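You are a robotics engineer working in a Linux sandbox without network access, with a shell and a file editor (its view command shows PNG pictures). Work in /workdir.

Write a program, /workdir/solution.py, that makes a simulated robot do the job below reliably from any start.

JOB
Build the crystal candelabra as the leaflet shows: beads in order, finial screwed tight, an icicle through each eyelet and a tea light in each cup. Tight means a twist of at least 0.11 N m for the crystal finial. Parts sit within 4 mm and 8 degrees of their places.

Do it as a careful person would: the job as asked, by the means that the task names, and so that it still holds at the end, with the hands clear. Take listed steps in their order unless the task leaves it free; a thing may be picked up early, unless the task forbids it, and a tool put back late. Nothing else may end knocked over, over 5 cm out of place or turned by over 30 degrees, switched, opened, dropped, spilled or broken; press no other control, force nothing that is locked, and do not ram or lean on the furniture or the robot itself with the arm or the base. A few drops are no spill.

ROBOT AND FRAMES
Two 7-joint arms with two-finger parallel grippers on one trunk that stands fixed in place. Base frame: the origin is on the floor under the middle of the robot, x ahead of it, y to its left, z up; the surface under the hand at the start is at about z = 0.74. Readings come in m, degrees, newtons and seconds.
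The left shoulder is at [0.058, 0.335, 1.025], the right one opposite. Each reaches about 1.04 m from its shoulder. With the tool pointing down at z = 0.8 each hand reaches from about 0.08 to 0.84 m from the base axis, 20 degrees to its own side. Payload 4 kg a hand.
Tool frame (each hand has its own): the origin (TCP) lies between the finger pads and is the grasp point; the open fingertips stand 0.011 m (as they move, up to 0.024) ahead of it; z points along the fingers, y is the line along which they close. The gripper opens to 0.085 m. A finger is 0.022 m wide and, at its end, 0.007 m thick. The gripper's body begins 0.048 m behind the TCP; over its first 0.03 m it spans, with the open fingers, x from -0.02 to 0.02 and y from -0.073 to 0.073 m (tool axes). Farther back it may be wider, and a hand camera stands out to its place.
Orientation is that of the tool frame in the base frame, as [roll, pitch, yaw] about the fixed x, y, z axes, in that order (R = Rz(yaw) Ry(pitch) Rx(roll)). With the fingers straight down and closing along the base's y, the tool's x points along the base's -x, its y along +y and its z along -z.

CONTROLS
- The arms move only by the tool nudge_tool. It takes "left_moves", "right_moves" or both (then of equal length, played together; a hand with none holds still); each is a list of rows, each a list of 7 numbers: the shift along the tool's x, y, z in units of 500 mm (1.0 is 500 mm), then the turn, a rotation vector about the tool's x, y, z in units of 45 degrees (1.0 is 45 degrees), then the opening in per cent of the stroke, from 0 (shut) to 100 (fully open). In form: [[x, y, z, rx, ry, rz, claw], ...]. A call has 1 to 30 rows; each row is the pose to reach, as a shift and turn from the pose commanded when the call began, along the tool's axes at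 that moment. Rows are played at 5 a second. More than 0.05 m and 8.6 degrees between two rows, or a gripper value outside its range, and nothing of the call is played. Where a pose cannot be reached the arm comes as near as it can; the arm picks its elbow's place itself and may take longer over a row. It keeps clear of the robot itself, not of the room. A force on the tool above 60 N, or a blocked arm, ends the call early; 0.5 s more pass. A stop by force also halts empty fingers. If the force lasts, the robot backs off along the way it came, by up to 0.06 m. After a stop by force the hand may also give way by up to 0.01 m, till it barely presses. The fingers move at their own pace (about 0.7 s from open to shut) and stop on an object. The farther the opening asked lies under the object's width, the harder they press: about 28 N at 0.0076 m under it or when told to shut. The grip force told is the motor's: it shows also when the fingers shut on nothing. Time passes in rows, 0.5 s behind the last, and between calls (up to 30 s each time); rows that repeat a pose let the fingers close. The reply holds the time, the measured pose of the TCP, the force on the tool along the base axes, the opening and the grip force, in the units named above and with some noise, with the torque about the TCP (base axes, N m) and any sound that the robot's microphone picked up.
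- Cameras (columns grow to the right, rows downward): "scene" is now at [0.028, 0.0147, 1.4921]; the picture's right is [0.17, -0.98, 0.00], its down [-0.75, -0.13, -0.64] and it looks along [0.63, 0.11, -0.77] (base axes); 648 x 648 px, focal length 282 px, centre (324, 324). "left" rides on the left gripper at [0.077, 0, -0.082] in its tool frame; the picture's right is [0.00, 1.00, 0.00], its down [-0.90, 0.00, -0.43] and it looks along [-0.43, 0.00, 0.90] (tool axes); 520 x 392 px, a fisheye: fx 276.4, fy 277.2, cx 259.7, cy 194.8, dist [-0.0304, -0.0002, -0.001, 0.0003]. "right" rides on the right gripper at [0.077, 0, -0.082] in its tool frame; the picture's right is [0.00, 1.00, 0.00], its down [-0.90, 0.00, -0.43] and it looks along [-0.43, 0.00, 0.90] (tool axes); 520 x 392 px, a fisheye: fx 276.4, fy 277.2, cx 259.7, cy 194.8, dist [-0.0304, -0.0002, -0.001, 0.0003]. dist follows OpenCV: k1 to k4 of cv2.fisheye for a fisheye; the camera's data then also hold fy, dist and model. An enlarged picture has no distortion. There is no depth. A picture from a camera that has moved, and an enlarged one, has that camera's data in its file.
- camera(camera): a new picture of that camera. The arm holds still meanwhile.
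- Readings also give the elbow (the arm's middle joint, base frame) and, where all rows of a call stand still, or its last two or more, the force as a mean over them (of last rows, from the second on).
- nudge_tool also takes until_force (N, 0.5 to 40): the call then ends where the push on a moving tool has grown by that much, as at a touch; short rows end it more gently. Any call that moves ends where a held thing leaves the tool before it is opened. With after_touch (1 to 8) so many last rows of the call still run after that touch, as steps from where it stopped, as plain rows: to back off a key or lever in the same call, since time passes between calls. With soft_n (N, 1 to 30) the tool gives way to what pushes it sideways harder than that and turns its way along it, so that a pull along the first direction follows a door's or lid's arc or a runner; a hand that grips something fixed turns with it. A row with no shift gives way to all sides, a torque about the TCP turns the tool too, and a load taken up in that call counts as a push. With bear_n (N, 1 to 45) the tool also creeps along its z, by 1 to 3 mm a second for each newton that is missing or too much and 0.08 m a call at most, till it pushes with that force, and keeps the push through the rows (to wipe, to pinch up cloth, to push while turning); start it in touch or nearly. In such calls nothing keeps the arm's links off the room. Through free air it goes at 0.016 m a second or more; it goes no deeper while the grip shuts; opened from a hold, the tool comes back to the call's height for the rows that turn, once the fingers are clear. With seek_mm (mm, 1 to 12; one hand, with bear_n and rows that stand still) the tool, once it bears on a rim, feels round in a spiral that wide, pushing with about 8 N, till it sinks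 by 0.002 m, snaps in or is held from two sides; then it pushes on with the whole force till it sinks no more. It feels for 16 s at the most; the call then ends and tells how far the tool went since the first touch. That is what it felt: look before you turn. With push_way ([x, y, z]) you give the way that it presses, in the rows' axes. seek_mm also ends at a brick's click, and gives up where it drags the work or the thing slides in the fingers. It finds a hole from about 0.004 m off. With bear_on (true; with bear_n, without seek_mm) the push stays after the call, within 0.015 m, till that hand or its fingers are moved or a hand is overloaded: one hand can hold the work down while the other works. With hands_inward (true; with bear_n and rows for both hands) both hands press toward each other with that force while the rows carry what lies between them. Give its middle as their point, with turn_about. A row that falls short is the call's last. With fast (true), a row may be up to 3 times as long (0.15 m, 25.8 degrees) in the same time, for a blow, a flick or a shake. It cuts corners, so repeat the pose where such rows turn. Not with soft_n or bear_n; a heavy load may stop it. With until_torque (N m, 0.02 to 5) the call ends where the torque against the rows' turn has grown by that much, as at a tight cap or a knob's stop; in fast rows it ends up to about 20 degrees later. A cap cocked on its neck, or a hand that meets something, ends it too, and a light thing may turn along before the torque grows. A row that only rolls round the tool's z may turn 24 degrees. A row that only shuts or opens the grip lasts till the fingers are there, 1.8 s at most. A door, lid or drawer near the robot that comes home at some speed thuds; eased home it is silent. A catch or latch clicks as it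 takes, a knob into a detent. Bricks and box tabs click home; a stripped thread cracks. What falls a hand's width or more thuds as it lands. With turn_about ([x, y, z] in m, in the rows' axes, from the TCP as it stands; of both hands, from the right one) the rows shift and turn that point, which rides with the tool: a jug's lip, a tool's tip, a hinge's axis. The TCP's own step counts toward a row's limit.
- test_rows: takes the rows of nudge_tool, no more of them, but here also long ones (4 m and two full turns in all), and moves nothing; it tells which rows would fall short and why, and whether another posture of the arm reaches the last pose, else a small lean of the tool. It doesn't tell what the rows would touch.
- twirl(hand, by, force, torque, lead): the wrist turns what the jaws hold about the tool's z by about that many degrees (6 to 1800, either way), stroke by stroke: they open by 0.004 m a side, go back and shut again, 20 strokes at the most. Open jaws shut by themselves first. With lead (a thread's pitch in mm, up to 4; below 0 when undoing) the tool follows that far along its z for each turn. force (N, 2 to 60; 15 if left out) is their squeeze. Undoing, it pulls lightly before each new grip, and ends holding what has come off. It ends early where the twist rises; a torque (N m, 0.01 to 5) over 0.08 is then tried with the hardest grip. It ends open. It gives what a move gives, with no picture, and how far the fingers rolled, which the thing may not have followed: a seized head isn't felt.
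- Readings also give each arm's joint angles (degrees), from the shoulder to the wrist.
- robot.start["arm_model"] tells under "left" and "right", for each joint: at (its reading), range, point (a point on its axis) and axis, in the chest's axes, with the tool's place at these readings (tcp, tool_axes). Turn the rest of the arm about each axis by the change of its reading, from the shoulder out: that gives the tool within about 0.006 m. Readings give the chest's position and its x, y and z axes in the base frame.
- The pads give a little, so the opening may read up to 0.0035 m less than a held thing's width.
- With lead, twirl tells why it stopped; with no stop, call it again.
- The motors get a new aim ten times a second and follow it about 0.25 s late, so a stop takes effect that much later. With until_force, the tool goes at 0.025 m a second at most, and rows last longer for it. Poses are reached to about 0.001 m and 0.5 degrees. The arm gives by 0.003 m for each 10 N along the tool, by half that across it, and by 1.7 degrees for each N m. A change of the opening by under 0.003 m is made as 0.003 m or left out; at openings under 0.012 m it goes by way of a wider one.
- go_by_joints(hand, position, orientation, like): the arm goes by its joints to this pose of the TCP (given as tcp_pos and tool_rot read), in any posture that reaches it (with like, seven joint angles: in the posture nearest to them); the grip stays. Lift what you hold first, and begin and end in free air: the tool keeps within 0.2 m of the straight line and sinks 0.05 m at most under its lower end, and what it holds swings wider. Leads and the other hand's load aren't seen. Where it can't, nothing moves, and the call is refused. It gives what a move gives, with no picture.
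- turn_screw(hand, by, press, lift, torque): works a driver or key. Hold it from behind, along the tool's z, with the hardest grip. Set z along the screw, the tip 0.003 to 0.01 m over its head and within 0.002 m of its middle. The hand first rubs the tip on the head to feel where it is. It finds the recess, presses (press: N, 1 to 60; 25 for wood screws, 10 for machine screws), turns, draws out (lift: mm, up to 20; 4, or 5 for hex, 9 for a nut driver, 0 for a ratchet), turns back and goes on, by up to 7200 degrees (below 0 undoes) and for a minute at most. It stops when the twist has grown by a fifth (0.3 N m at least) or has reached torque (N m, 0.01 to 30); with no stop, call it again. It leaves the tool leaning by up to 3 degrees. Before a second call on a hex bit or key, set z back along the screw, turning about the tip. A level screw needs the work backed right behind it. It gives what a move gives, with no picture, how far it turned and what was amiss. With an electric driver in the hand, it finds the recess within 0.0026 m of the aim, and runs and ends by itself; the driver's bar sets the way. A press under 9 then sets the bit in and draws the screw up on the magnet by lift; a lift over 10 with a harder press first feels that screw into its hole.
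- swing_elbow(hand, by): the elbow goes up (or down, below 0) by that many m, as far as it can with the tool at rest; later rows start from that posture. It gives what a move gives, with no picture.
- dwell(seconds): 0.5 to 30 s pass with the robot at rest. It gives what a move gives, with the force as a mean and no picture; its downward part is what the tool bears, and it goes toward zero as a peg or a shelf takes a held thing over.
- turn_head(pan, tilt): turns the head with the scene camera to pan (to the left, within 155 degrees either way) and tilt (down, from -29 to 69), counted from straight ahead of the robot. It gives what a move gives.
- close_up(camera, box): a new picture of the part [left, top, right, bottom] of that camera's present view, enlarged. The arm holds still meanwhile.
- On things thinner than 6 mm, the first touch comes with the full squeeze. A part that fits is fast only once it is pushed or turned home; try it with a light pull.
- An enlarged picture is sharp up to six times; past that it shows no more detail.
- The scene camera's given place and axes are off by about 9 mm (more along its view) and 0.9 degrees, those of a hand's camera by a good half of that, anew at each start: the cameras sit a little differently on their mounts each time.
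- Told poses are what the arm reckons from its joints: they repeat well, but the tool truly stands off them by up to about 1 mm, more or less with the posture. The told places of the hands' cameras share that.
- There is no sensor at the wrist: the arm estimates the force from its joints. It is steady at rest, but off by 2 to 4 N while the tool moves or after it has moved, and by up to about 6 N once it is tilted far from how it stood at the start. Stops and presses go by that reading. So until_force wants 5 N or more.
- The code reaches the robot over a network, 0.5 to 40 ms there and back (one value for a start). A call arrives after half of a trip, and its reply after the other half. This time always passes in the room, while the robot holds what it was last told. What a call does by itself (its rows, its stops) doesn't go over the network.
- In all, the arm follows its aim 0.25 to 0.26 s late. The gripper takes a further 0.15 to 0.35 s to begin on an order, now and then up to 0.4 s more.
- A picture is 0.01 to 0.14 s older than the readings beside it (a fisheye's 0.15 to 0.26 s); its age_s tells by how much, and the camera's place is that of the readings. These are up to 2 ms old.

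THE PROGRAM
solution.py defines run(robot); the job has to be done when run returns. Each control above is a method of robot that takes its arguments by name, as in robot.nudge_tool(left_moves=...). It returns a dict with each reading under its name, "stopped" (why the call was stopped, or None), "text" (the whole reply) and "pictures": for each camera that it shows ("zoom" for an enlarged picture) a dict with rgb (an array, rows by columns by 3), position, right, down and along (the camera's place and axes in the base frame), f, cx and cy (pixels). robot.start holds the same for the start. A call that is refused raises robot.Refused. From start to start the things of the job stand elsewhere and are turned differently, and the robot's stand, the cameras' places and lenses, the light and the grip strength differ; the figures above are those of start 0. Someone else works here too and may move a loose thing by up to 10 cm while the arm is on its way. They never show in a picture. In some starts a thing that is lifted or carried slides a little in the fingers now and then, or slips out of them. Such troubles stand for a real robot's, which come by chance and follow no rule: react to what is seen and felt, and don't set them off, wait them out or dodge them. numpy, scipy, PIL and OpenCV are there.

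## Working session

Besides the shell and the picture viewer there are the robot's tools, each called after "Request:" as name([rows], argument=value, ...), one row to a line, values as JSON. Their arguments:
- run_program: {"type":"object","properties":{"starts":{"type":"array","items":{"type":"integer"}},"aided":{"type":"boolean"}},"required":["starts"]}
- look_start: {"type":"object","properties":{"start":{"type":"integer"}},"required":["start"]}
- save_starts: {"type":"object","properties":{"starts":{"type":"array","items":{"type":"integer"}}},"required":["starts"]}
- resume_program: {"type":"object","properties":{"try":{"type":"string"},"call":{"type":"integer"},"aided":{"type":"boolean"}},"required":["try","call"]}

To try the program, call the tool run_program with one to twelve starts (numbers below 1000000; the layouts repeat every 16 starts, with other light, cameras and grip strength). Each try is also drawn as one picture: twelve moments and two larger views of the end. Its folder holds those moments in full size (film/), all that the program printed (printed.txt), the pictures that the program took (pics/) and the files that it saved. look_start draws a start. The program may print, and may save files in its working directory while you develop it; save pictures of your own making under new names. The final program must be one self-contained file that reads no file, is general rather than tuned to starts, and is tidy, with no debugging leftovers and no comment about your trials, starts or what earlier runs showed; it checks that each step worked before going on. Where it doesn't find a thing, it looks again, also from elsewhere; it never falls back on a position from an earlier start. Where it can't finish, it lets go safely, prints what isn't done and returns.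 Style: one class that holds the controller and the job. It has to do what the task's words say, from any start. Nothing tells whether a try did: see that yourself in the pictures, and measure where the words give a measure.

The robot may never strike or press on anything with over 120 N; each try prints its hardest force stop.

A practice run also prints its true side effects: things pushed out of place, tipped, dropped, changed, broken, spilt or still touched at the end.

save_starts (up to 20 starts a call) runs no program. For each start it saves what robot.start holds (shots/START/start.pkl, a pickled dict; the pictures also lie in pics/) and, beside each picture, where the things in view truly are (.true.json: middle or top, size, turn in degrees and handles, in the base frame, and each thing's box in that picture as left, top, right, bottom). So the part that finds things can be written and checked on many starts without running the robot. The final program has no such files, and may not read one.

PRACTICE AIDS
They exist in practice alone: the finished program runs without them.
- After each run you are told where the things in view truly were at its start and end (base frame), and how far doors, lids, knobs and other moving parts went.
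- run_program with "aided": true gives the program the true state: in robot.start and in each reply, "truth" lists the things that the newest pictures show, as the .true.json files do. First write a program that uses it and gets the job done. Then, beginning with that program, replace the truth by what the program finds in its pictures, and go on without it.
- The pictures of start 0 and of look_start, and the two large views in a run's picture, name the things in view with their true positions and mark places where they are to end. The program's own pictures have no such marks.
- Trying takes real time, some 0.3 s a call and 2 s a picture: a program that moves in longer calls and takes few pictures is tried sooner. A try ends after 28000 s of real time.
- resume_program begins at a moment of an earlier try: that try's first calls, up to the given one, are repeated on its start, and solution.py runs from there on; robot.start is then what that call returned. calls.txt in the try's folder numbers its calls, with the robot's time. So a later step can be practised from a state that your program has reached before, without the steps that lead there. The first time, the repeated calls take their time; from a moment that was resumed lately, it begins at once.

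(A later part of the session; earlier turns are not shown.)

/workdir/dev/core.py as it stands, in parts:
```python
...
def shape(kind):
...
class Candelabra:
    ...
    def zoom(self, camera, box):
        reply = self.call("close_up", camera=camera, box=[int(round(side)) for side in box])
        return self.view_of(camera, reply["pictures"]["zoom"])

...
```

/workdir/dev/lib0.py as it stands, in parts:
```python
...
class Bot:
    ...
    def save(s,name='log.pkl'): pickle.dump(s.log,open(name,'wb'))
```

View /workdir/runs/046_start139/film.png

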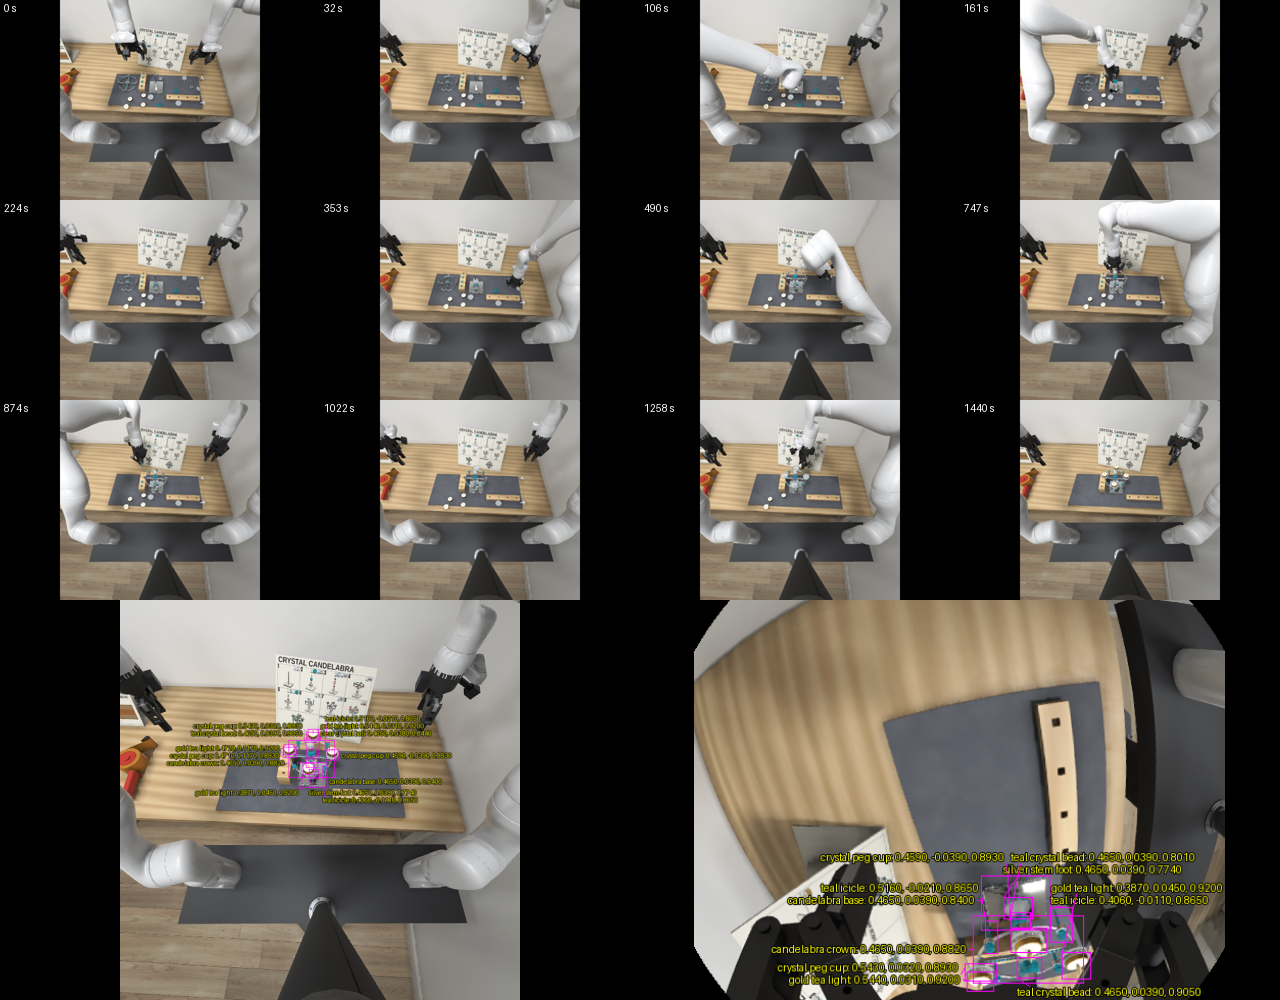

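Request:
run_program(starts=[125,126,127,128,129,130,131,132,133,138])

```text
start 125: the program ran to its end; ended at 1346 s after 990 calls; force stops 0; side effects: none; picture: runs/047_start125/film.png
truly, at the start (base frame, m): candelabra base middle [0.628, -0.047, 0.84], turned -103.0 degrees; silver stem foot middle [0.718, -0.251, 0.761], turned -58.0 degrees; teal crystal bead middle [0.503, 0.006, 0.762], turned 2.0 degrees; rhinestone spacer middle [0.705, -0.161, 0.753], turned -153.0 degrees; clear crystal ball middle [0.68, -0.398, 0.767], turned 13.0 degrees; rhinestone spacer middle [0.605, -0.415, 0.753], turned 29.0 degrees; candelabra crown middle [0.72, 0.3, 0.757], turned 106.0 degrees; teal crystal bead middle [0.586, -0.304, 0.762], turned -103.0 degrees; crystal peg cup middle [0.417, -0.174, 0.765], turned -76.0 degrees; gold tea light middle [0.548, 0.375, 0.764], turned -89.0 degrees; teal icicle middle [0.625, 0.069, 0.787], turned -103.0 degrees; crystal peg cup middle [0.519, -0.277, 0.765], turned -121.0 degrees; gold tea light middle [0.552, 0.278, 0.767], turned 83.0 degrees; teal icicle middle [0.666, 0.06, 0.787], turned -103.0 degrees; crystal peg cup middle [0.47, -0.052, 0.765], turned -126.0 degrees; gold tea light middle [0.55, 0.156, 0.767], turned -103.0 degrees
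truly, at the end (base frame, m): candelabra base middle [0.628, -0.048, 0.84], turned -104.0 degrees; silver stem foot middle [0.628, -0.048, 0.774], turned 73.0 degrees; teal crystal bead middle [0.628, -0.049, 0.801], turned 15.0 degrees; rhinestone spacer middle [0.628, -0.048, 0.868], turned -148.0 degrees; clear crystal ball middle [0.628, -0.048, 0.844], turned 52.0 degrees; rhinestone spacer middle [0.628, -0.049, 0.82], turned 70.0 degrees; candelabra crown middle [0.628, -0.048, 0.882], turned 165.0 degrees; teal crystal bead middle [0.628, -0.049, 0.905], turned -81.0 degrees; crystal peg cup middle [0.608, -0.124, 0.893], turned -70.0 degrees; gold tea light middle [0.608, -0.123, 0.92], turned 159.0 degrees; teal icicle middle [0.696, -0.01, 0.865], turned -57.0 degrees; crystal peg cup middle [0.553, -0.028, 0.893], turned -94.0 degrees; gold tea light middle [0.553, -0.029, 0.92], turned 63.0 degrees; teal icicle middle [0.59, 0.019, 0.865], turned -105.0 degrees; crystal peg cup middle [0.704, -0.069, 0.893], turned -54.0 degrees; gold tea light middle [0.704, -0.069, 0.92], turned -123.0 degrees
Looking again: the light slipped out
The candelabra is built.

start 126: the program ran to its end; ended at 1517 s after 1210 calls; force stops 0; side effects: none; picture: runs/047_start126/film.png
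truly, at the start (base frame, m): candelabra base middle [0.523, 0.026, 0.84], turned -97.0 degrees; silver stem foot middle [0.632, 0.036, 0.761], turned -15.0 degrees; teal crystal bead middle [0.539, -0.073, 0.762], turned -81.0 degrees; rhinestone spacer middle [0.653, -0.113, 0.75], turned -91.0 degrees; clear crystal ball middle [0.679, -0.269, 0.759], turned -122.0 degrees; rhinestone spacer middle [0.545, -0.365, 0.751], turned 97.0 degrees; candelabra crown middle [0.566, 0.343, 0.757], turned 85.0 degrees; teal crystal bead middle [0.337, -0.215, 0.762], turned -35.0 degrees; crystal peg cup middle [0.359, 0.079, 0.765], turned -97.0 degrees; gold tea light middle [0.407, 0.366, 0.767], turned -114.0 degrees; teal icicle middle [0.51, 0.142, 0.787], turned -97.0 degrees; crystal peg cup middle [0.452, -0.093, 0.765], turned 161.0 degrees; gold tea light middle [0.348, 0.164, 0.765], turned 125.0 degrees; teal icicle middle [0.551, 0.136, 0.787], turned -97.0 degrees; crystal peg cup middle [0.492, -0.231, 0.765], turned -136.0 degrees; gold tea light middle [0.453, 0.495, 0.759], turned -105.0 degrees
truly, at the end (base frame, m): candelabra base middle [0.522, 0.025, 0.84], turned -98.0 degrees; silver stem foot middle [0.522, 0.025, 0.774], turned -10.0 degrees; teal crystal bead middle [0.522, 0.026, 0.801], turned -76.0 degrees; rhinestone spacer middle [0.522, 0.026, 0.82], turned 29.0 degrees; clear crystal ball middle [0.523, 0.025, 0.844], turned -89.0 degrees; rhinestone spacer middle [0.523, 0.025, 0.868], turned -179.0 degrees; candelabra crown middle [0.522, 0.025, 0.882], turned 81.0 degrees; teal crystal bead middle [0.522, 0.026, 0.905], turned -96.0 degrees; crystal peg cup middle [0.599, 0.013, 0.893], turned -75.0 degrees; gold tea light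 middle [0.445, 0.038, 0.92], turned -149.0 degrees; teal icicle middle [0.568, -0.037, 0.865], turned -112.0 degrees; crystal peg cup middle [0.51, -0.052, 0.893], turned -177.0 degrees; gold tea light middle [0.511, -0.051, 0.92], turned 136.0 degrees; teal icicle middle [0.459, -0.021, 0.865], turned -121.0 degrees; crystal peg cup middle [0.445, 0.037, 0.893], turned -109.0 degrees; gold tea light middle [0.534, 0.103, 0.92], turned -146.0 degrees
Looking again: the ball is not where it was
Looking again: the light slipped out
Looking again: the light slipped out
The candelabra is built.

start 127: the program ran to its end; ended at 1506 s after 1138 calls; force stops 0; side effects: none; picture: runs/047_start127/film.png
truly, at the start (base frame, m): candelabra base middle [0.575, -0.054, 0.84], turned -98.0 degrees; silver stem foot middle [0.677, -0.129, 0.761], turned -49.0 degrees; teal crystal bead middle [0.367, -0.269, 0.762], turned -106.0 degrees; rhinestone spacer middle [0.721, -0.055, 0.751], turned -4.0 degrees; clear crystal ball middle [0.66, -0.379, 0.767], turned 126.0 degrees; rhinestone spacer middle [0.366, -0.346, 0.753], turned -148.0 degrees; candelabra crown middle [0.683, 0.176, 0.757], turned -96.0 degrees; teal crystal bead middle [0.647, -0.444, 0.762], turned 132.0 degrees; crystal peg cup middle [0.453, -0.454, 0.754], turned -64.0 degrees; gold tea light middle [0.418, 0.189, 0.765], turned 22.0 degrees; teal icicle middle [0.563, 0.062, 0.787], turned -98.0 degrees; crystal peg cup middle [0.376, -0.383, 0.765], turned 18.0 degrees; gold tea light middle [0.523, 0.165, 0.767], turned -6.0 degrees; teal icicle middle [0.605, 0.056, 0.787], turned -98.0 degrees; crystal peg cup middle [0.502, -0.313, 0.765], turned -79.0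 degrees; gold tea light middle [0.519, 0.275, 0.767], turned -52.0 degrees
truly, at the end (base frame, m): candelabra base middle [0.574, -0.054, 0.84], turned -98.0 degrees; silver stem foot middle [0.574, -0.054, 0.774], turned -55.0 degrees; teal crystal bead middle [0.574, -0.054, 0.905], turned -12.0 degrees; rhinestone spacer middle [0.573, -0.054, 0.82], turned -34.0 degrees; clear crystal ball middle [0.574, -0.054, 0.844], turned 160.0 degrees; rhinestone spacer middle [0.573, -0.054, 0.868], turned -112.0 degrees; candelabra crown middle [0.573, -0.055, 0.882], turned -99.0 degrees; teal crystal bead middle [0.574, -0.054, 0.801], turned 165.0 degrees; crystal peg cup middle [0.561, -0.131, 0.893], turned 123.0 degrees; gold tea light middle [0.562, -0.131, 0.92], turned 112.0 degrees; teal icicle middle [0.637, -0.009, 0.865], turned -114.0 degrees; crystal peg cup middle [0.496, -0.042, 0.893], turned 72.0 degrees; gold tea light middle [0.65, -0.066, 0.92], turned -112.0 degrees; teal icicle middle [0.51, -0.101, 0.865], turned -111.0 degrees; crystal peg cup middle [0.651, -0.067, 0.893], turned -51.0 degrees; gold tea light middle [0.586, 0.023, 0.92], turned -69.0 degrees
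Looking again: the foot slipped out
Looking again: the light slipped out
The candelabra is built.

start 128: the program ran to its end; ended at 1780 s after 1314 calls; force stops 0; side effects: none; picture: runs/047_start128/film.png
truly, at the start (base frame, m): candelabra base middle [0.586, 0.063, 0.84], turned -88.0 degrees; silver stem foot middle [0.73, 0.079, 0.76], turned 65.0 degrees; teal crystal bead middle [0.432, -0.057, 0.762], turned -127.0 degrees; rhinestone spacer middle [0.649, -0.032, 0.753], turned 116.0 degrees; clear crystal ball middle [0.729, -0.246, 0.767], turned 61.0 degrees; rhinestone spacer middle [0.411, 0.073, 0.753], turned 153.0 degrees; candelabra crown middle [0.614, 0.319, 0.757], turned -88.0 degrees; teal crystal bead middle [0.665, -0.304, 0.762], turned -38.0 degrees; crystal peg cup middle [0.406, -0.186, 0.757], turned 114.0 degrees; gold tea light middle [0.383, 0.277, 0.764], turned -176.0 degrees; teal icicle middle [0.555, 0.175, 0.787], turned -88.0 degrees; crystal peg cup middle [0.575, -0.214, 0.765], turned 150.0 degrees; gold tea light middle [0.471, 0.258, 0.767], turned 94.0 degrees; teal icicle middle [0.597, 0.176, 0.787], turned -88.0 degrees; crystal peg cup middle [0.569, -0.111, 0.765], turned 148.0 degrees; gold tea light middle [0.433, 0.503, 0.759], turned 141.0 degrees
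truly, at the end (base frame, m): candelabra base middle [0.586, 0.063, 0.84], turned -89.0 degrees; silver stem foot middle [0.585, 0.063, 0.774], turned 54.0 degrees; teal crystal bead middle [0.585, 0.063, 0.905], turned -43.0 degrees; rhinestone spacer middle [0.586, 0.062, 0.82], turned 146.0 degrees; clear crystal ball middle [0.585, 0.063, 0.844], turned 83.0 degrees; rhinestone spacer middle [0.585, 0.063, 0.868], turned -157.0 degrees; candelabra crown middle [0.585, 0.063, 0.882], turned -90.0 degrees; teal crystal bead middle [0.586, 0.063, 0.801], turned 20.0 degrees; crystal peg cup middle [0.507, 0.062, 0.893], turned -160.0 degrees; gold tea light middle [0.586, -0.014, 0.92], turned -101.0 degrees; teal icicle middle [0.53, 0.008, 0.865], turned -115.0 degrees; crystal peg cup middle [0.585, 0.14, 0.893], turned 109.0 degrees; gold tea light middle [0.584, 0.141, 0.92], turned 93.0 degrees; teal icicle middle [0.641, 0.007, 0.865], turned -74.0 degrees; crystal peg cup middle [0.664, 0.063, 0.893], turned -124.0 degrees; gold tea light middle [0.663, 0.063, 0.92], turned -171.0 degrees
Looking again: the cup is not where it was
Looking again: the cup cannot be reached
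Looking again: the cup cannot be reached
Looking again: the cup cannot be reached
The candelabra is built.

start 129: the program ran to its end; ended at 1284 s after 882 calls; force stops 0; side effects: none; picture: runs/047_start129/film.png
truly, at the start (base frame, m): candelabra base middle [0.62, -0.063, 0.84], turned -94.0 degrees; silver stem foot middle [0.659, -0.283, 0.761], turned 12.0 degrees; teal crystal bead middle [0.688, -0.422, 0.762], turned 37.0 degrees; rhinestone spacer middle [0.751, -0.051, 0.753], turned 104.0 degrees; clear crystal ball middle [0.71, -0.358, 0.767], turned 154.0 degrees; rhinestone spacer middle [0.436, -0.39, 0.753], turned 29.0 degrees; candelabra crown middle [0.678, 0.259, 0.757], turned 166.0 degrees; teal crystal bead middle [0.578, -0.244, 0.762], turned 8.0 degrees; crystal peg cup middle [0.434, -0.223, 0.765], turned -149.0 degrees; gold tea light middle [0.518, 0.028, 0.767], turned -98.0 degrees; teal icicle middle [0.6, 0.051, 0.787], turned -94.0 degrees; crystal peg cup middle [0.462, -0.329, 0.762], turned -44.0 degrees; gold tea light middle [0.519, 0.082, 0.767], turned -100.0 degrees; teal icicle middle [0.642, 0.048, 0.787], turned -94.0 degrees; crystal peg cup middle [0.47, -0.103, 0.765], turned 175.0 degrees; gold tea light middle [0.517, 0.338, 0.764], turned -136.0 degrees
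truly, at the end (base frame, m): candelabra base middle [0.622, -0.062, 0.84], turned -96.0 degrees; silver stem foot middle [0.622, -0.063, 0.774], turned 169.0 degrees; teal crystal bead middle [0.622, -0.063, 0.801], turned 61.0 degrees; rhinestone spacer middle [0.622, -0.062, 0.82], turned 133.0 degrees; clear crystal ball middle [0.622, -0.063, 0.844], turned 171.0 degrees; rhinestone spacer middle [0.622, -0.063, 0.868], turned 69.0 degrees; candelabra crown middle [0.622, -0.063, 0.882], turned 84.0 degrees; teal crystal bead middle [0.622, -0.062, 0.905], turned 27.0 degrees; crystal peg cup middle [0.545, -0.054, 0.893], turned -132.0 degrees; gold tea light middle [0.629, 0.014, 0.92], turned -63.0 degrees; teal icicle middle [0.683, -0.014, 0.865], turned -32.0 degrees; crystal peg cup middle [0.614, -0.141, 0.893], turned -117.0 degrees; gold tea light middle [0.699, -0.071, 0.92], turned 177.0 degrees; teal icicle middle [0.574, -0.002, 0.865], turned -105.0 degrees; crystal peg cup middle [0.63, 0.015, 0.893], turned -163.0 degrees; gold tea light middle [0.545, -0.054, 0.92], turned 164.0 degrees
The candelabra is built.

start 130: the program ran to its end; ended at 1259 s after 876 calls; force stops 0; side effects: none; picture: runs/047_start130/film.png
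truly, at the start (base frame, m): candelabra base middle [0.621, -0.029, 0.84], turned -77.0 degrees; silver stem foot middle [0.79, -0.217, 0.761], turned 38.0 degrees; teal crystal bead middle [0.539, -0.069, 0.762], turned -78.0 degrees; rhinestone spacer middle [0.774, -0.084, 0.753], turned -57.0 degrees; clear crystal ball middle [0.778, -0.3, 0.767], turned -77.0 degrees; rhinestone spacer middle [0.667, -0.332, 0.753], turned 14.0 degrees; candelabra crown middle [0.596, 0.227, 0.757], turned -77.0 degrees; teal crystal bead middle [0.543, -0.437, 0.762], turned 160.0 degrees; crystal peg cup middle [0.553, -0.329, 0.765], turned 13.0 degrees; gold tea light middle [0.383, 0.147, 0.765], turned -6.0 degrees; teal icicle middle [0.567, 0.074, 0.787], turned -77.0 degrees; crystal peg cup middle [0.777, -0.379, 0.765], turned -175.0 degrees; gold tea light middle [0.423, 0.313, 0.767], turned 109.0 degrees; teal icicle middle [0.608, 0.084, 0.787], turned -77.0 degrees; crystal peg cup middle [0.482, -0.115, 0.765], turned 122.0 degrees; gold tea light middle [0.416, 0.063, 0.767], turned 114.0 degrees
truly, at the end (base frame, m): candelabra base middle [0.621, -0.029, 0.84], turned -77.0 degrees; silver stem foot middle [0.621, -0.03, 0.774], turned 79.0 degrees; teal crystal bead middle [0.621, -0.03, 0.905], turned -59.0 degrees; rhinestone spacer middle [0.621, -0.029, 0.868], turned -56.0 degrees; clear crystal ball middle [0.62, -0.029, 0.844], turned -57.0 degrees; rhinestone spacer middle [0.621, -0.03, 0.82], turned 25.0 degrees; candelabra crown middle [0.62, -0.029, 0.882], turned -78.0 degrees; teal crystal bead middle [0.621, -0.03, 0.801], turned -153.0 degrees; crystal peg cup middle [0.544, -0.046, 0.893], turned 54.0 degrees; gold tea light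 middle [0.636, -0.105, 0.92], turned 100.0 degrees; teal icicle middle [0.578, -0.095, 0.865], turned -85.0 degrees; crystal peg cup middle [0.696, -0.013, 0.893], turned -146.0 degrees; gold tea light middle [0.544, -0.047, 0.92], turned -10.0 degrees; teal icicle middle [0.685, -0.072, 0.865], turned -153.0 degrees; crystal peg cup middle [0.604, 0.047, 0.893], turned 149.0 degrees; gold tea light middle [0.697, -0.012, 0.92], turned 17.0 degrees
The candelabra is built.

start 131: the program ran to its end; ended at 1734 s after 1442 calls; force stops 0; side effects: none; picture: runs/047_start131/film.png
truly, at the start (base frame, m): candelabra base middle [0.635, 0.001, 0.84], turned 84.0 degrees; silver stem foot middle [0.701, -0.116, 0.761], turned -91.0 degrees; teal crystal bead middle [0.477, 0.116, 0.762], turned -155.0 degrees; rhinestone spacer middle [0.729, 0.024, 0.753], turned -76.0 degrees; clear crystal ball middle [0.731, -0.181, 0.767], turned 150.0 degrees; rhinestone spacer middle [0.691, -0.273, 0.753], turned 169.0 degrees; candelabra crown middle [0.651, 0.395, 0.757], turned 87.0 degrees; teal crystal bead middle [0.455, -0.091, 0.762], turned -9.0 degrees; crystal peg cup middle [0.477, 0.028, 0.762], turned 20.0 degrees; gold tea light middle [0.423, 0.278, 0.764], turned -101.0 degrees; teal icicle middle [0.587, 0.204, 0.787], turned -91.0 degrees; crystal peg cup middle [0.622, -0.179, 0.765], turned -72.0 degrees; gold tea light middle [0.426, 0.467, 0.764], turned 116.0 degrees; teal icicle middle [0.629, 0.203, 0.787], turned -91.0 degrees; crystal peg cup middle [0.446, -0.212, 0.765], turned -27.0 degrees; gold tea light middle [0.522, 0.189, 0.767], turned 66.0 degrees
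truly, at the end (base frame, m): candelabra base middle [0.635, 0.001, 0.84], turned 82.0 degrees; silver stem foot middle [0.635, 0.001, 0.774], turned -58.0 degrees; teal crystal bead middle [0.635, 0.002, 0.801], turned 163.0 degrees; rhinestone spacer middle [0.635, 0.001, 0.868], turned -57.0 degrees; clear crystal ball middle [0.635, 0.001, 0.844], turned 165.0 degrees; rhinestone spacer middle [0.634, 0.002, 0.82], turned -177.0 degrees; candelabra crown middle [0.635, 0.001, 0.882], turned 82.0 degrees; teal crystal bead middle [0.635, 0.002, 0.905], turned 48.0 degrees; crystal peg cup middle [0.624, -0.076, 0.893], turned -36.0 degrees; gold tea light middle [0.557, 0.013, 0.92], turned 177.0 degrees; teal icicle middle [0.573, -0.046, 0.865], turned -105.0 degrees; crystal peg cup middle [0.712, -0.01, 0.893], turned 31.0 degrees; gold tea light middle [0.624, -0.076, 0.92], turned 52.0 degrees; teal icicle middle [0.682, -0.06, 0.865], turned -153.0 degrees; crystal peg cup middle [0.558, 0.012, 0.893], turned 13.0 degrees; gold tea light middle [0.712, -0.011, 0.92], turned 69.0 degrees
Looking again: the spacer is not where it was
Looking again: the crown slipped out
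Looking again: the finial slipped out
Looking again: the icicle slipped out
Looking again: the light slipped out
The candelabra is built.

start 132: the program ran to its end; ended at 1586 s after 1249 calls; force stops 0; side effects: none; picture: runs/047_start132/film.png
truly, at the start (base frame, m): candelabra base middle [0.497, 0.143, 0.84], turned -77.0 degrees; silver stem foot middle [0.58, 0.208, 0.761], turned -169.0 degrees; teal crystal bead middle [0.581, -0.108, 0.762], turned -150.0 degrees; rhinestone spacer middle [0.617, 0.105, 0.753], turned 64.0 degrees; clear crystal ball middle [0.778, -0.126, 0.759], turned -140.0 degrees; rhinestone spacer middle [0.404, 0.102, 0.753], turned -104.0 degrees; candelabra crown middle [0.455, 0.426, 0.757], turned -94.0 degrees; teal crystal bead middle [0.563, -0.041, 0.762], turned -125.0 degrees; crystal peg cup middle [0.489, -0.048, 0.765], turned -7.0 degrees; gold tea light middle [0.308, 0.384, 0.767], turned -62.0 degrees; teal icicle middle [0.444, 0.247, 0.787], turned -77.0 degrees; crystal peg cup middle [0.366, 0.094, 0.765], turned 104.0 degrees; gold tea light middle [0.25, 0.486, 0.765], turned -145.0 degrees; teal icicle middle [0.485, 0.256, 0.787], turned -77.0 degrees; crystal peg cup middle [0.419, -0.222, 0.765], turned -150.0 degrees; gold tea light middle [0.277, 0.228, 0.764], turned 26.0 degrees
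truly, at the end (base frame, m): candelabra base middle [0.498, 0.141, 0.84], turned -82.0 degrees; silver stem foot middle [0.498, 0.142, 0.774], turned 169.0 degrees; teal crystal bead middle [0.498, 0.141, 0.905], turned -132.0 degrees; rhinestone spacer middle [0.498, 0.141, 0.82], turned 73.0 degrees; clear crystal ball middle [0.498, 0.142, 0.844], turned -107.0 degrees; rhinestone spacer middle [0.498, 0.141, 0.868], turned -80.0 degrees; candelabra crown middle [0.498, 0.142, 0.882], turned -82.0 degrees; teal crystal bead middle [0.498, 0.141, 0.801], turned -111.0 degrees; crystal peg cup middle [0.42, 0.131, 0.893], turned 13.0 degrees; gold tea light middle [0.488, 0.218, 0.92], turned -75.0 degrees; teal icicle middle [0.56, 0.093, 0.865], turned -98.0 degrees; crystal peg cup middle [0.576, 0.152, 0.893], turned 124.0 degrees; gold tea light middle [0.576, 0.152, 0.92], turned 122.0 degrees; teal icicle middle [0.451, 0.079, 0.865], turned -103.0 degrees; crystal peg cup middle [0.509, 0.064, 0.893], turned -111.0 degrees; gold tea light middle [0.509, 0.065, 0.92], turned 110.0 degrees
Looking again: the foot slipped out
Looking again: the foot is not where it was
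Looking again: the ball slipped out
The candelabra is built.

start 133: the program ran to its end; ended at 1248 s after 862 calls; force stops 0; side effects: none; picture: runs/047_start133/film.png
truly, at the start (base frame, m): candelabra base middle [0.636, -0.022, 0.84], turned -84.0 degrees; silver stem foot middle [0.742, -0.048, 0.761], turned 98.0 degrees; teal crystal bead middle [0.445, -0.238, 0.762], turned -6.0 degrees; rhinestone spacer middle [0.737, 0.017, 0.753], turned -119.0 degrees; clear crystal ball middle [0.685, -0.267, 0.767], turned -166.0 degrees; rhinestone spacer middle [0.708, -0.387, 0.753], turned -14.0 degrees; candelabra crown middle [0.628, 0.242, 0.757], turned -86.0 degrees; teal crystal bead middle [0.434, -0.028, 0.762], turned 171.0 degrees; crystal peg cup middle [0.489, -0.382, 0.765], turned -41.0 degrees; gold tea light middle [0.446, 0.203, 0.767], turned -60.0 degrees; teal icicle middle [0.574, 0.096, 0.787], turned -86.0 degrees; crystal peg cup middle [0.583, -0.203, 0.762], turned -166.0 degrees; gold tea light middle [0.41, 0.322, 0.767], turned 174.0 degrees; teal icicle middle [0.616, 0.099, 0.787], turned -86.0 degrees; crystal peg cup middle [0.444, -0.14, 0.765], turned -11.0 degrees; gold tea light middle [0.479, 0.367, 0.765], turned -163.0 degrees
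truly, at the end (base frame, m): candelabra base middle [0.636, -0.023, 0.84], turned -84.0 degrees; silver stem foot middle [0.637, -0.023, 0.774], turned 142.0 degrees; teal crystal bead middle [0.636, -0.023, 0.801], turned 30.0 degrees; rhinestone spacer middle [0.637, -0.022, 0.868], turned -116.0 degrees; clear crystal ball middle [0.636, -0.022, 0.844], turned -161.0 degrees; rhinestone spacer middle [0.636, -0.023, 0.82], turned 28.0 degrees; candelabra crown middle [0.637, -0.023, 0.882], turned -84.0 degrees; teal crystal bead middle [0.637, -0.023, 0.905], turned -101.0 degrees; crystal peg cup middle [0.559, -0.03, 0.893], turned 10.0 degrees; gold tea light middle [0.63, 0.055, 0.92], turned -50.0 degrees; teal icicle middle [0.577, 0.026, 0.865], turned -90.0 degrees; crystal peg cup middle [0.644, -0.1, 0.893], turned 142.0 degrees; gold tea light middle [0.644, -0.1, 0.92], turned -24.0 degrees; teal icicle middle [0.588, -0.083, 0.865], turned -113.0 degrees; crystal peg cup middle [0.629, 0.055, 0.893], turned -128.0 degrees; gold tea light middle [0.56, -0.03, 0.92], turned 125.0 degrees
The candelabra is built.

start 138: the program ran to its end; ended at 1750 s after 1462 calls; force stops 0; side effects: none; picture: runs/047_start138/film.png
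truly, at the start (base frame, m): candelabra base middle [0.545, 0.186, 0.84], turned -76.0 degrees; silver stem foot middle [0.696, 0.089, 0.761], turned -55.0 degrees; teal crystal bead middle [0.609, -0.125, 0.762], turned 108.0 degrees; rhinestone spacer middle [0.676, 0.212, 0.753], turned 176.0 degrees; clear crystal ball middle [0.705, -0.106, 0.767], turned 107.0 degrees; rhinestone spacer middle [0.463, 0.155, 0.753], turned 102.0 degrees; candelabra crown middle [0.505, 0.522, 0.757], turned -128.0 degrees; teal crystal bead middle [0.683, -0.22, 0.754], turned 131.0 degrees; crystal peg cup middle [0.465, -0.214, 0.765], turned -166.0 degrees; gold tea light middle [0.312, 0.338, 0.765], turned -6.0 degrees; teal icicle middle [0.491, 0.289, 0.787], turned -76.0 degrees; crystal peg cup middle [0.391, 0.156, 0.765], turned -96.0 degrees; gold tea light middle [0.435, 0.243, 0.767], turned -81.0 degrees; teal icicle middle [0.532, 0.299, 0.787], turned -76.0 degrees; crystal peg cup middle [0.431, -0.028, 0.765], turned 43.0 degrees; gold tea light middle [0.279, 0.458, 0.764], turned -45.0 degrees
truly, at the end (base frame, m): candelabra base middle [0.545, 0.185, 0.84], turned -76.0 degrees; silver stem foot middle [0.546, 0.186, 0.774], turned -70.0 degrees; teal crystal bead middle [0.545, 0.185, 0.905], turned -130.0 degrees; rhinestone spacer middle [0.545, 0.185, 0.82], turned 173.0 degrees; clear crystal ball middle [0.546, 0.186, 0.844], turned 171.0 degrees; rhinestone spacer middle [0.545, 0.185, 0.868], turned 125.0 degrees; candelabra crown middle [0.545, 0.186, 0.882], turned -167.0 degrees; teal crystal bead middle [0.545, 0.186, 0.801], turned -62.0 degrees; crystal peg cup middle [0.563, 0.11, 0.893], turned 117.0 degrees; gold tea light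 middle [0.469, 0.168, 0.92], turned 30.0 degrees; teal icicle middle [0.505, 0.119, 0.865], turned -94.0 degrees; crystal peg cup middle [0.621, 0.204, 0.893], turned -82.0 degrees; gold tea light middle [0.562, 0.11, 0.92], turned -69.0 degrees; teal icicle middle [0.612, 0.145, 0.865], turned -66.0 degrees; crystal peg cup middle [0.469, 0.168, 0.893], turned 92.0 degrees; gold tea light middle [0.527, 0.261, 0.92], turned 28.0 degrees
Looking again: the foot slipped out
Looking again: the ball slipped out
Looking again: the crown slipped out
Looking again: the icicle slipped out
Looking again: the cup slipped out
The candelabra is built.
```

```bash
cd /workdir; cmp solution.py /tmp/versions/v046.py && echo same; wc -l solution.py; ls -d runs/04[67]_*; ls runs/047_start125 runs/047_start125/film
```

```text
same
2141 solution.py
runs/046_start124
runs/046_start139
runs/047_start125
runs/047_start126
runs/047_start127
runs/047_start128
runs/047_start129
runs/047_start130
runs/047_start131
runs/047_start132
runs/047_start133
runs/047_start138
runs/047_start125:
calls.txt
film
film.png
pics
printed.txt
solution.py

runs/047_start125/film:
00_0s.png
01_33s.png
02_96s.png
03_164s.png
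04_231s.png
05_325s.png
06_450s.png
07_617s.png
08_804s.png
09_995s.png
10_1165s.png
11_1346s.png
```

```bash
cd /workdir; python3 -c "
from PIL import Image
import glob
for d in sorted(glob.glob('runs/04[67]_start*')):
    f=sorted(glob.glob(d+'/film/*.png'))[-1]
    print(d, f.split('/')[-1], Image.open(f).size, Image.open(d+'/film.png').size)
"; ls runs/047_start125/pics | tail -8
```

```text
runs/046_start124 11_1279s.png (640, 400) (1280, 1000)
runs/046_start139 11_1440s.png (640, 400) (1280, 1000)
runs/047_start125 11_1346s.png (640, 400) (1280, 1000)
runs/047_start126 11_1517s.png (640, 400) (1280, 1000)
runs/047_start127 11_1506s.png (640, 400) (1280, 1000)
runs/047_start128 11_1780s.png (640, 400) (1280, 1000)
runs/047_start129 11_1284s.png (640, 400) (1280, 1000)
runs/047_start130 11_1259s.png (640, 400) (1280, 1000)
runs/047_start131 11_1734s.png (640, 400) (1280, 1000)
runs/047_start132 11_1586s.png (640, 400) (1280, 1000)
runs/047_start133 11_1248s.png (640, 400) (1280, 1000)
runs/047_start138 11_1750s.png (640, 400) (1280, 1000)
993_zoom.json
993_zoom.png
994_zoom.json
994_zoom.png
995_zoom.json
995_zoom.png
996_zoom.json
996_zoom.png
```

View /workdir/runs/047_start125/film.png

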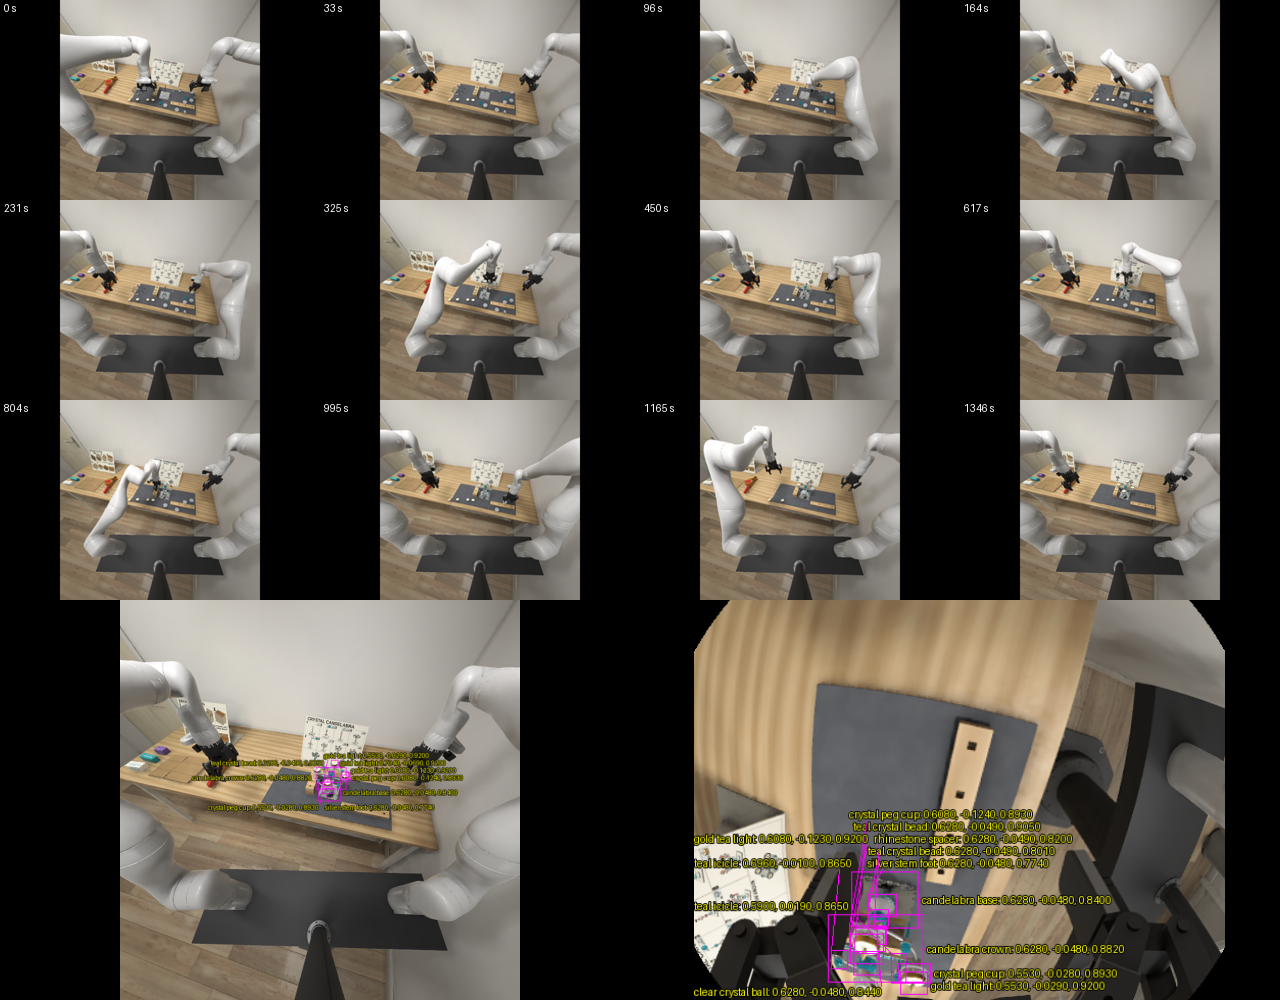

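```bash
cd /workdir; mkdir -p /tmp/endcheck; python3 - <<'E'
from PIL import Image, ImageDraw
import glob, os, json
for d in sorted(glob.glob('runs/04[67]_start*')):
    fs=sorted(glob.glob(d+'/pics/*.png'), key=lambda p:int(os.path.basename(p).split('_')[0]))
    print(d, len(fs), [os.path.basename(f) for f in fs[-6:]], Image.open(fs[-1]).size)
d='runs/047_start125'
fs=sorted(glob.glob(d+'/pics/*.png'), key=lambda p:int(os.path.basename(p).split('_')[0]))[-20:]
S=Image.new('RGB',(5*320,4*300))
for i,f in enumerate(fs):
    im=Image.open(f).convert('RGB'); im.thumbnail((320,300)); ImageDraw.Draw(im).text((3,3),os.path.basename(f),fill=(255,0,0))
    S.paste(im,((i%5)*320,(i//5)*300))
S.save('/tmp/endcheck/last125.png')
E
tail -15 runs/047_start125/calls.txt | cut -c1-160; echo; cat runs/047_start128/printed.txt
```

```text
runs/046_start124 342 ['934_zoom.png', '935_zoom.png', '936_zoom.png', '937_zoom.png', '938_zoom.png', '939_zoom.png'] (520, 520)
runs/046_start139 520 ['1172_zoom.png', '1173_zoom.png', '1174_zoom.png', '1175_zoom.png', '1176_zoom.png', '1177_zoom.png'] (520, 520)
runs/047_start125 428 ['1040_zoom.png', '1042_zoom.png', '1043_zoom.png', '1044_zoom.png', '1045_zoom.png', '1046_zoom.png'] (520, 520)
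runs/047_start126 597 ['1262_zoom.png', '1263_zoom.png', '1264_zoom.png', '1265_zoom.png', '1266_zoom.png', '1267_zoom.png'] (520, 520)
runs/047_start127 520 ['1189_zoom.png', '1191_zoom.png', '1192_zoom.png', '1193_zoom.png', '1194_zoom.png', '1195_zoom.png'] (520, 520)
runs/047_start128 668 ['1368_zoom.png', '1370_zoom.png', '1371_zoom.png', '1372_zoom.png', '1373_zoom.png', '1374_zoom.png'] (520, 520)
runs/047_start129 342 ['932_zoom.png', '933_zoom.png', '934_zoom.png', '935_zoom.png', '936_zoom.png', '937_zoom.png'] (520, 520)
runs/047_start130 341 ['924_zoom.png', '925_zoom.png', '926_zoom.png', '927_zoom.png', '928_zoom.png', '929_zoom.png'] (520, 520)
runs/047_start131 758 ['1498_zoom.png', '1499_zoom.png', '1500_zoom.png', '1501_zoom.png', '1502_zoom.png', '1503_zoom.png'] (520, 520)
runs/047_start132 602 ['1304_zoom.png', '1305_zoom.png', '1306_zoom.png', '1307_zoom.png', '1308_zoom.png', '1309_zoom.png'] (520, 520)
runs/047_start133 338 ['911_zoom.png', '912_zoom.png', '913_zoom.png', '914_zoom.png', '915_zoom.png', '916_zoom.png'] (520, 520)
runs/047_start138 763 ['1519_zoom.png', '1521_zoom.png', '1522_zoom.png', '1523_zoom.png', '1524_zoom.png', '1525_zoom.png'] (520, 520)
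976 1332.7 s close_up
977 1335.2 s nudge_tool
978 1335.2 s close_up
979 1335.3 s close_up
980 1335.3 s close_up
981 1335.3 s close_up
982 1335.3 s close_up
983 1335.3 s close_up
984 1338.7 s nudge_tool
985 1338.7 s close_up
986 1338.7 s close_up
987 1338.7 s close_up
988 1338.7 s close_up
989 1338.7 s close_up
990 1345.7 s nudge_tool

Looking again: the cup is not where it was
Looking again: the cup cannot be reached
Looking again: the cup cannot be reached
Looking again: the cup cannot be reached
The candelabra is built.
```

View /tmp/endcheck/last125.png

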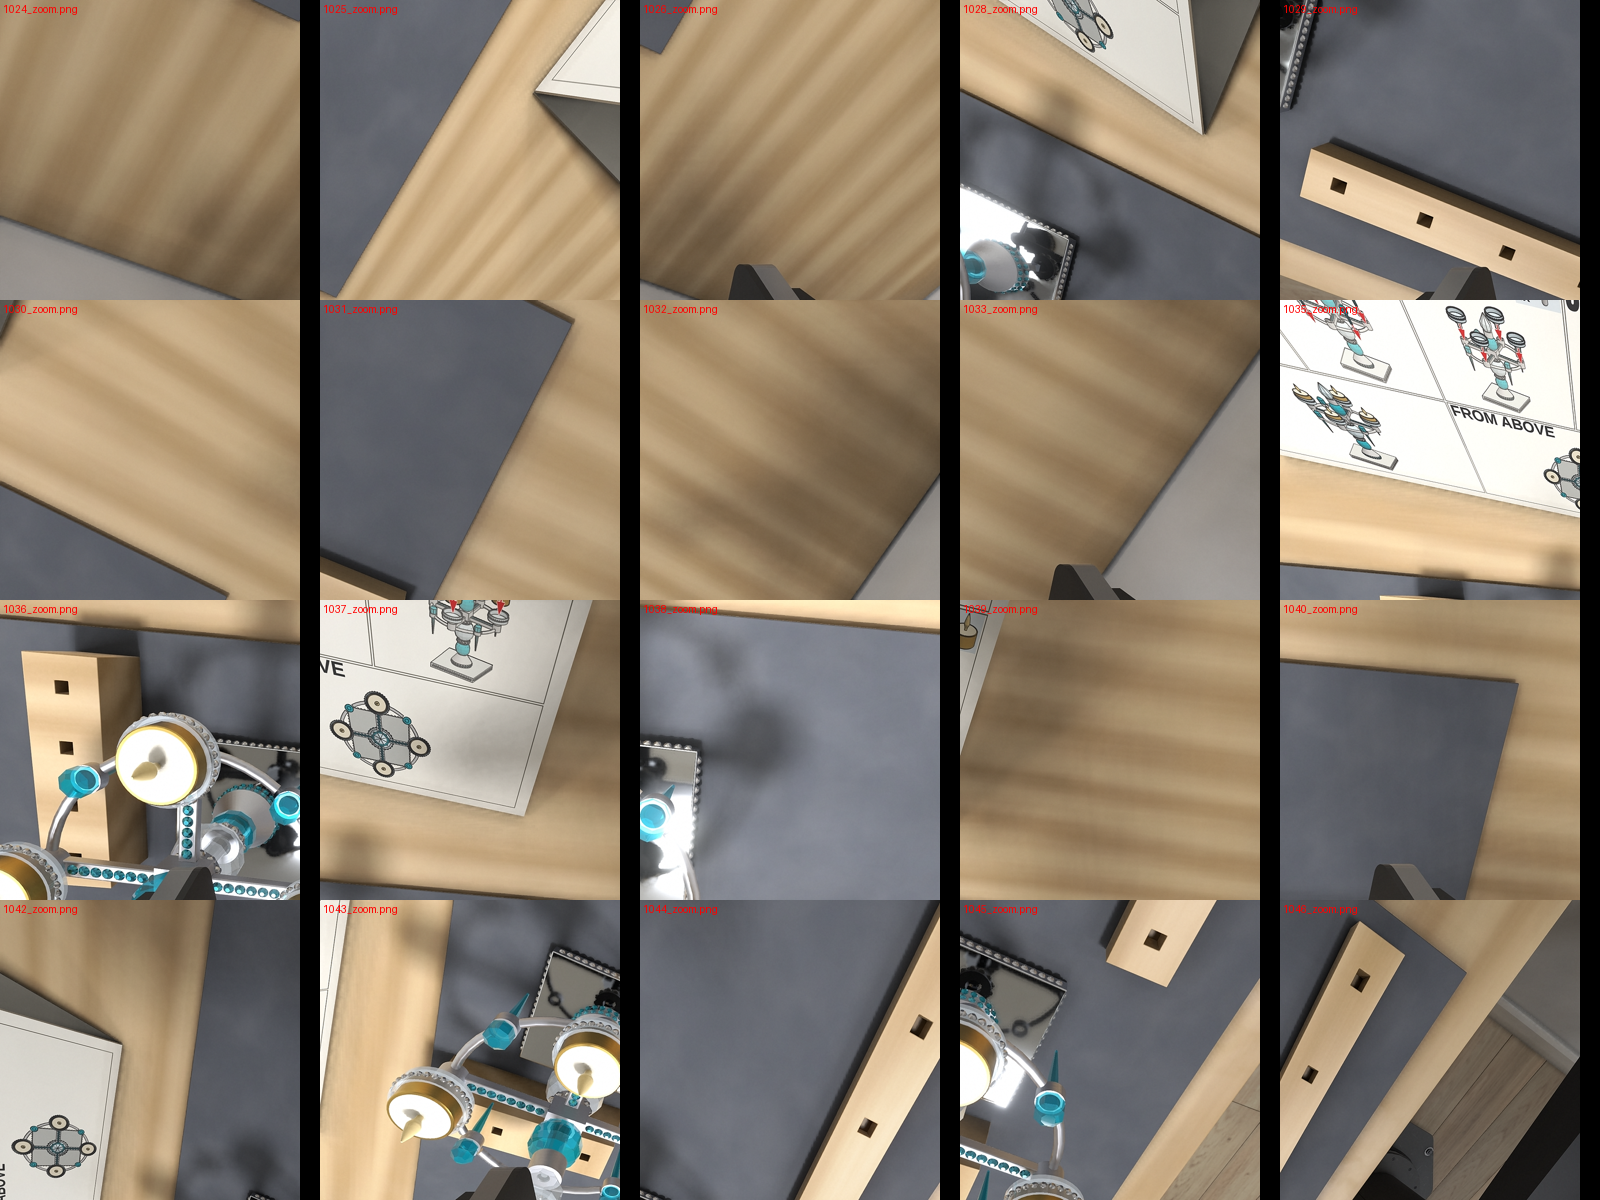

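```bash
cd /workdir; cat runs/047_start125/pics/1043_zoom.json; echo; python3 - <<'E'
import glob, os, json, numpy as np, cv2
from PIL import Image, ImageDraw
def load(f):
    j=json.load(open(f[:-4]+'.json')); j['rgb']=np.array(Image.open(f).convert('RGB')); j['n']=int(os.path.basename(f).split('_')[0]); return j
def teal(im):
    h=cv2.cvtColor(im,cv2.COLOR_RGB2HSV); return (h[...,0]>82)&(h[...,0]<102)&(h[...,1]>170)&(h[...,2]>70)
out=[]
for d in sorted(glob.glob('runs/04[67]_start*'), key=lambda s:s[-3:]):
    fs=sorted(glob.glob(d+'/pics/*zoom.png'), key=lambda p:int(os.path.basename(p).split('_')[0]))[-70:]
    P=[load(f) for f in fs]
    groups=[]
    for p in P:
        if groups and np.linalg.norm(np.array(p['position'])-groups[-1][0]['position'])<0.003: groups[-1].append(p)
        else: groups.append([p])
    views=[]
    for g in groups:
        rays=[]
        for p in g:
            v,u=np.nonzero(teal(p['rgb']))
            r=np.outer((u-p['cx'])/p['f'],p['right'])+np.outer((v-p['cy'])/p['f'],p['down'])+np.array(p['along'])
            rays.append(r/np.linalg.norm(r,axis=1,keepdims=True))
        rays=np.vstack(rays)
        if len(rays)<300: continue
        a=np.median(rays,0); a/=np.linalg.norm(a)
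        r=np.array(g[0]['right'],float); r-=a*(r@a); r/=np.linalg.norm(r); dn=np.cross(a,r)
        dist=(g[0]['position'][2]-0.89)/-a[2]; N=400; f=N*dist/0.27
        u,v=np.meshgrid(np.arange(N)-N/2,np.arange(N)-N/2); R=u[...,None]/f*r+v[...,None]/f*dn+a
        im=np.zeros((N,N,3),np.uint8); cov=np.zeros((N,N),bool)
        for p in g:
            z=R@p['along']; x=(R@p['right'])/z*p['f']+p['cx']; y=(R@p['down'])/z*p['f']+p['cy']
            H,W=p['rgb'].shape[:2]; m=(z>0)&(x>=0)&(x<W-1)&(y>=0)&(y<H-1)
            im[m]=cv2.remap(p['rgb'],x.astype('f4'),y.astype('f4'),cv2.INTER_LINEAR)[m]; cov|=m
        views.append((teal(im).sum()*cov.mean(),g[0]['n'],im))
    views=sorted(views,key=lambda t:-t[0])[:2]
    for s,n,im in views:
        I=Image.fromarray(im); ImageDraw.Draw(I).text((3,3),f"{d[-3:]} pic {n}/{P[-1]['n']}",fill=(255,0,0)); out.append(I)
for k in range(2):
    S=Image.new('RGB',(1600,1200))
    for i,I in enumerate(out[k*12:k*12+12]): S.paste(I,((i%4)*400,(i//4)*400))
    S.save(f'/tmp/endcheck/end{k}.png')
print(len(out))
E
grep -c "" runs/04[67]_start*/printed.txt; cat runs/04[67]_start*/printed.txt | sort | uniq -c
```

```text
{"position": [0.5726, -0.2925, 1.1386], "right": [-0.9769, -0.2135, -0.0003], "down": [-0.1745, 0.7982, 0.5765], "along": [-0.1228, 0.5633, -0.8171], "f": 821.2, "cx": 684.8, "cy": 297.7, "age_s": 0.242}
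24
runs/046_start124/printed.txt:1
runs/046_start139/printed.txt:3
runs/047_start125/printed.txt:2
runs/047_start126/printed.txt:4
runs/047_start127/printed.txt:3
runs/047_start128/printed.txt:5
runs/047_start129/printed.txt:1
runs/047_start130/printed.txt:1
runs/047_start131/printed.txt:6
runs/047_start132/printed.txt:4
runs/047_start133/printed.txt:1
runs/047_start138/printed.txt:6
      2 Looking again: the ball is not where it was
      2 Looking again: the ball slipped out
      2 Looking again: the crown slipped out
      3 Looking again: the cup cannot be reached
      1 Looking again: the cup is not where it was
      2 Looking again: the cup slipped out
      1 Looking again: the finial slipped out
      1 Looking again: the foot is not where it was
      3 Looking again: the foot slipped out
      2 Looking again: the icicle slipped out
      5 Looking again: the light slipped out
      1 Looking again: the spacer is not where it was
     12 The candelabra is built.
```

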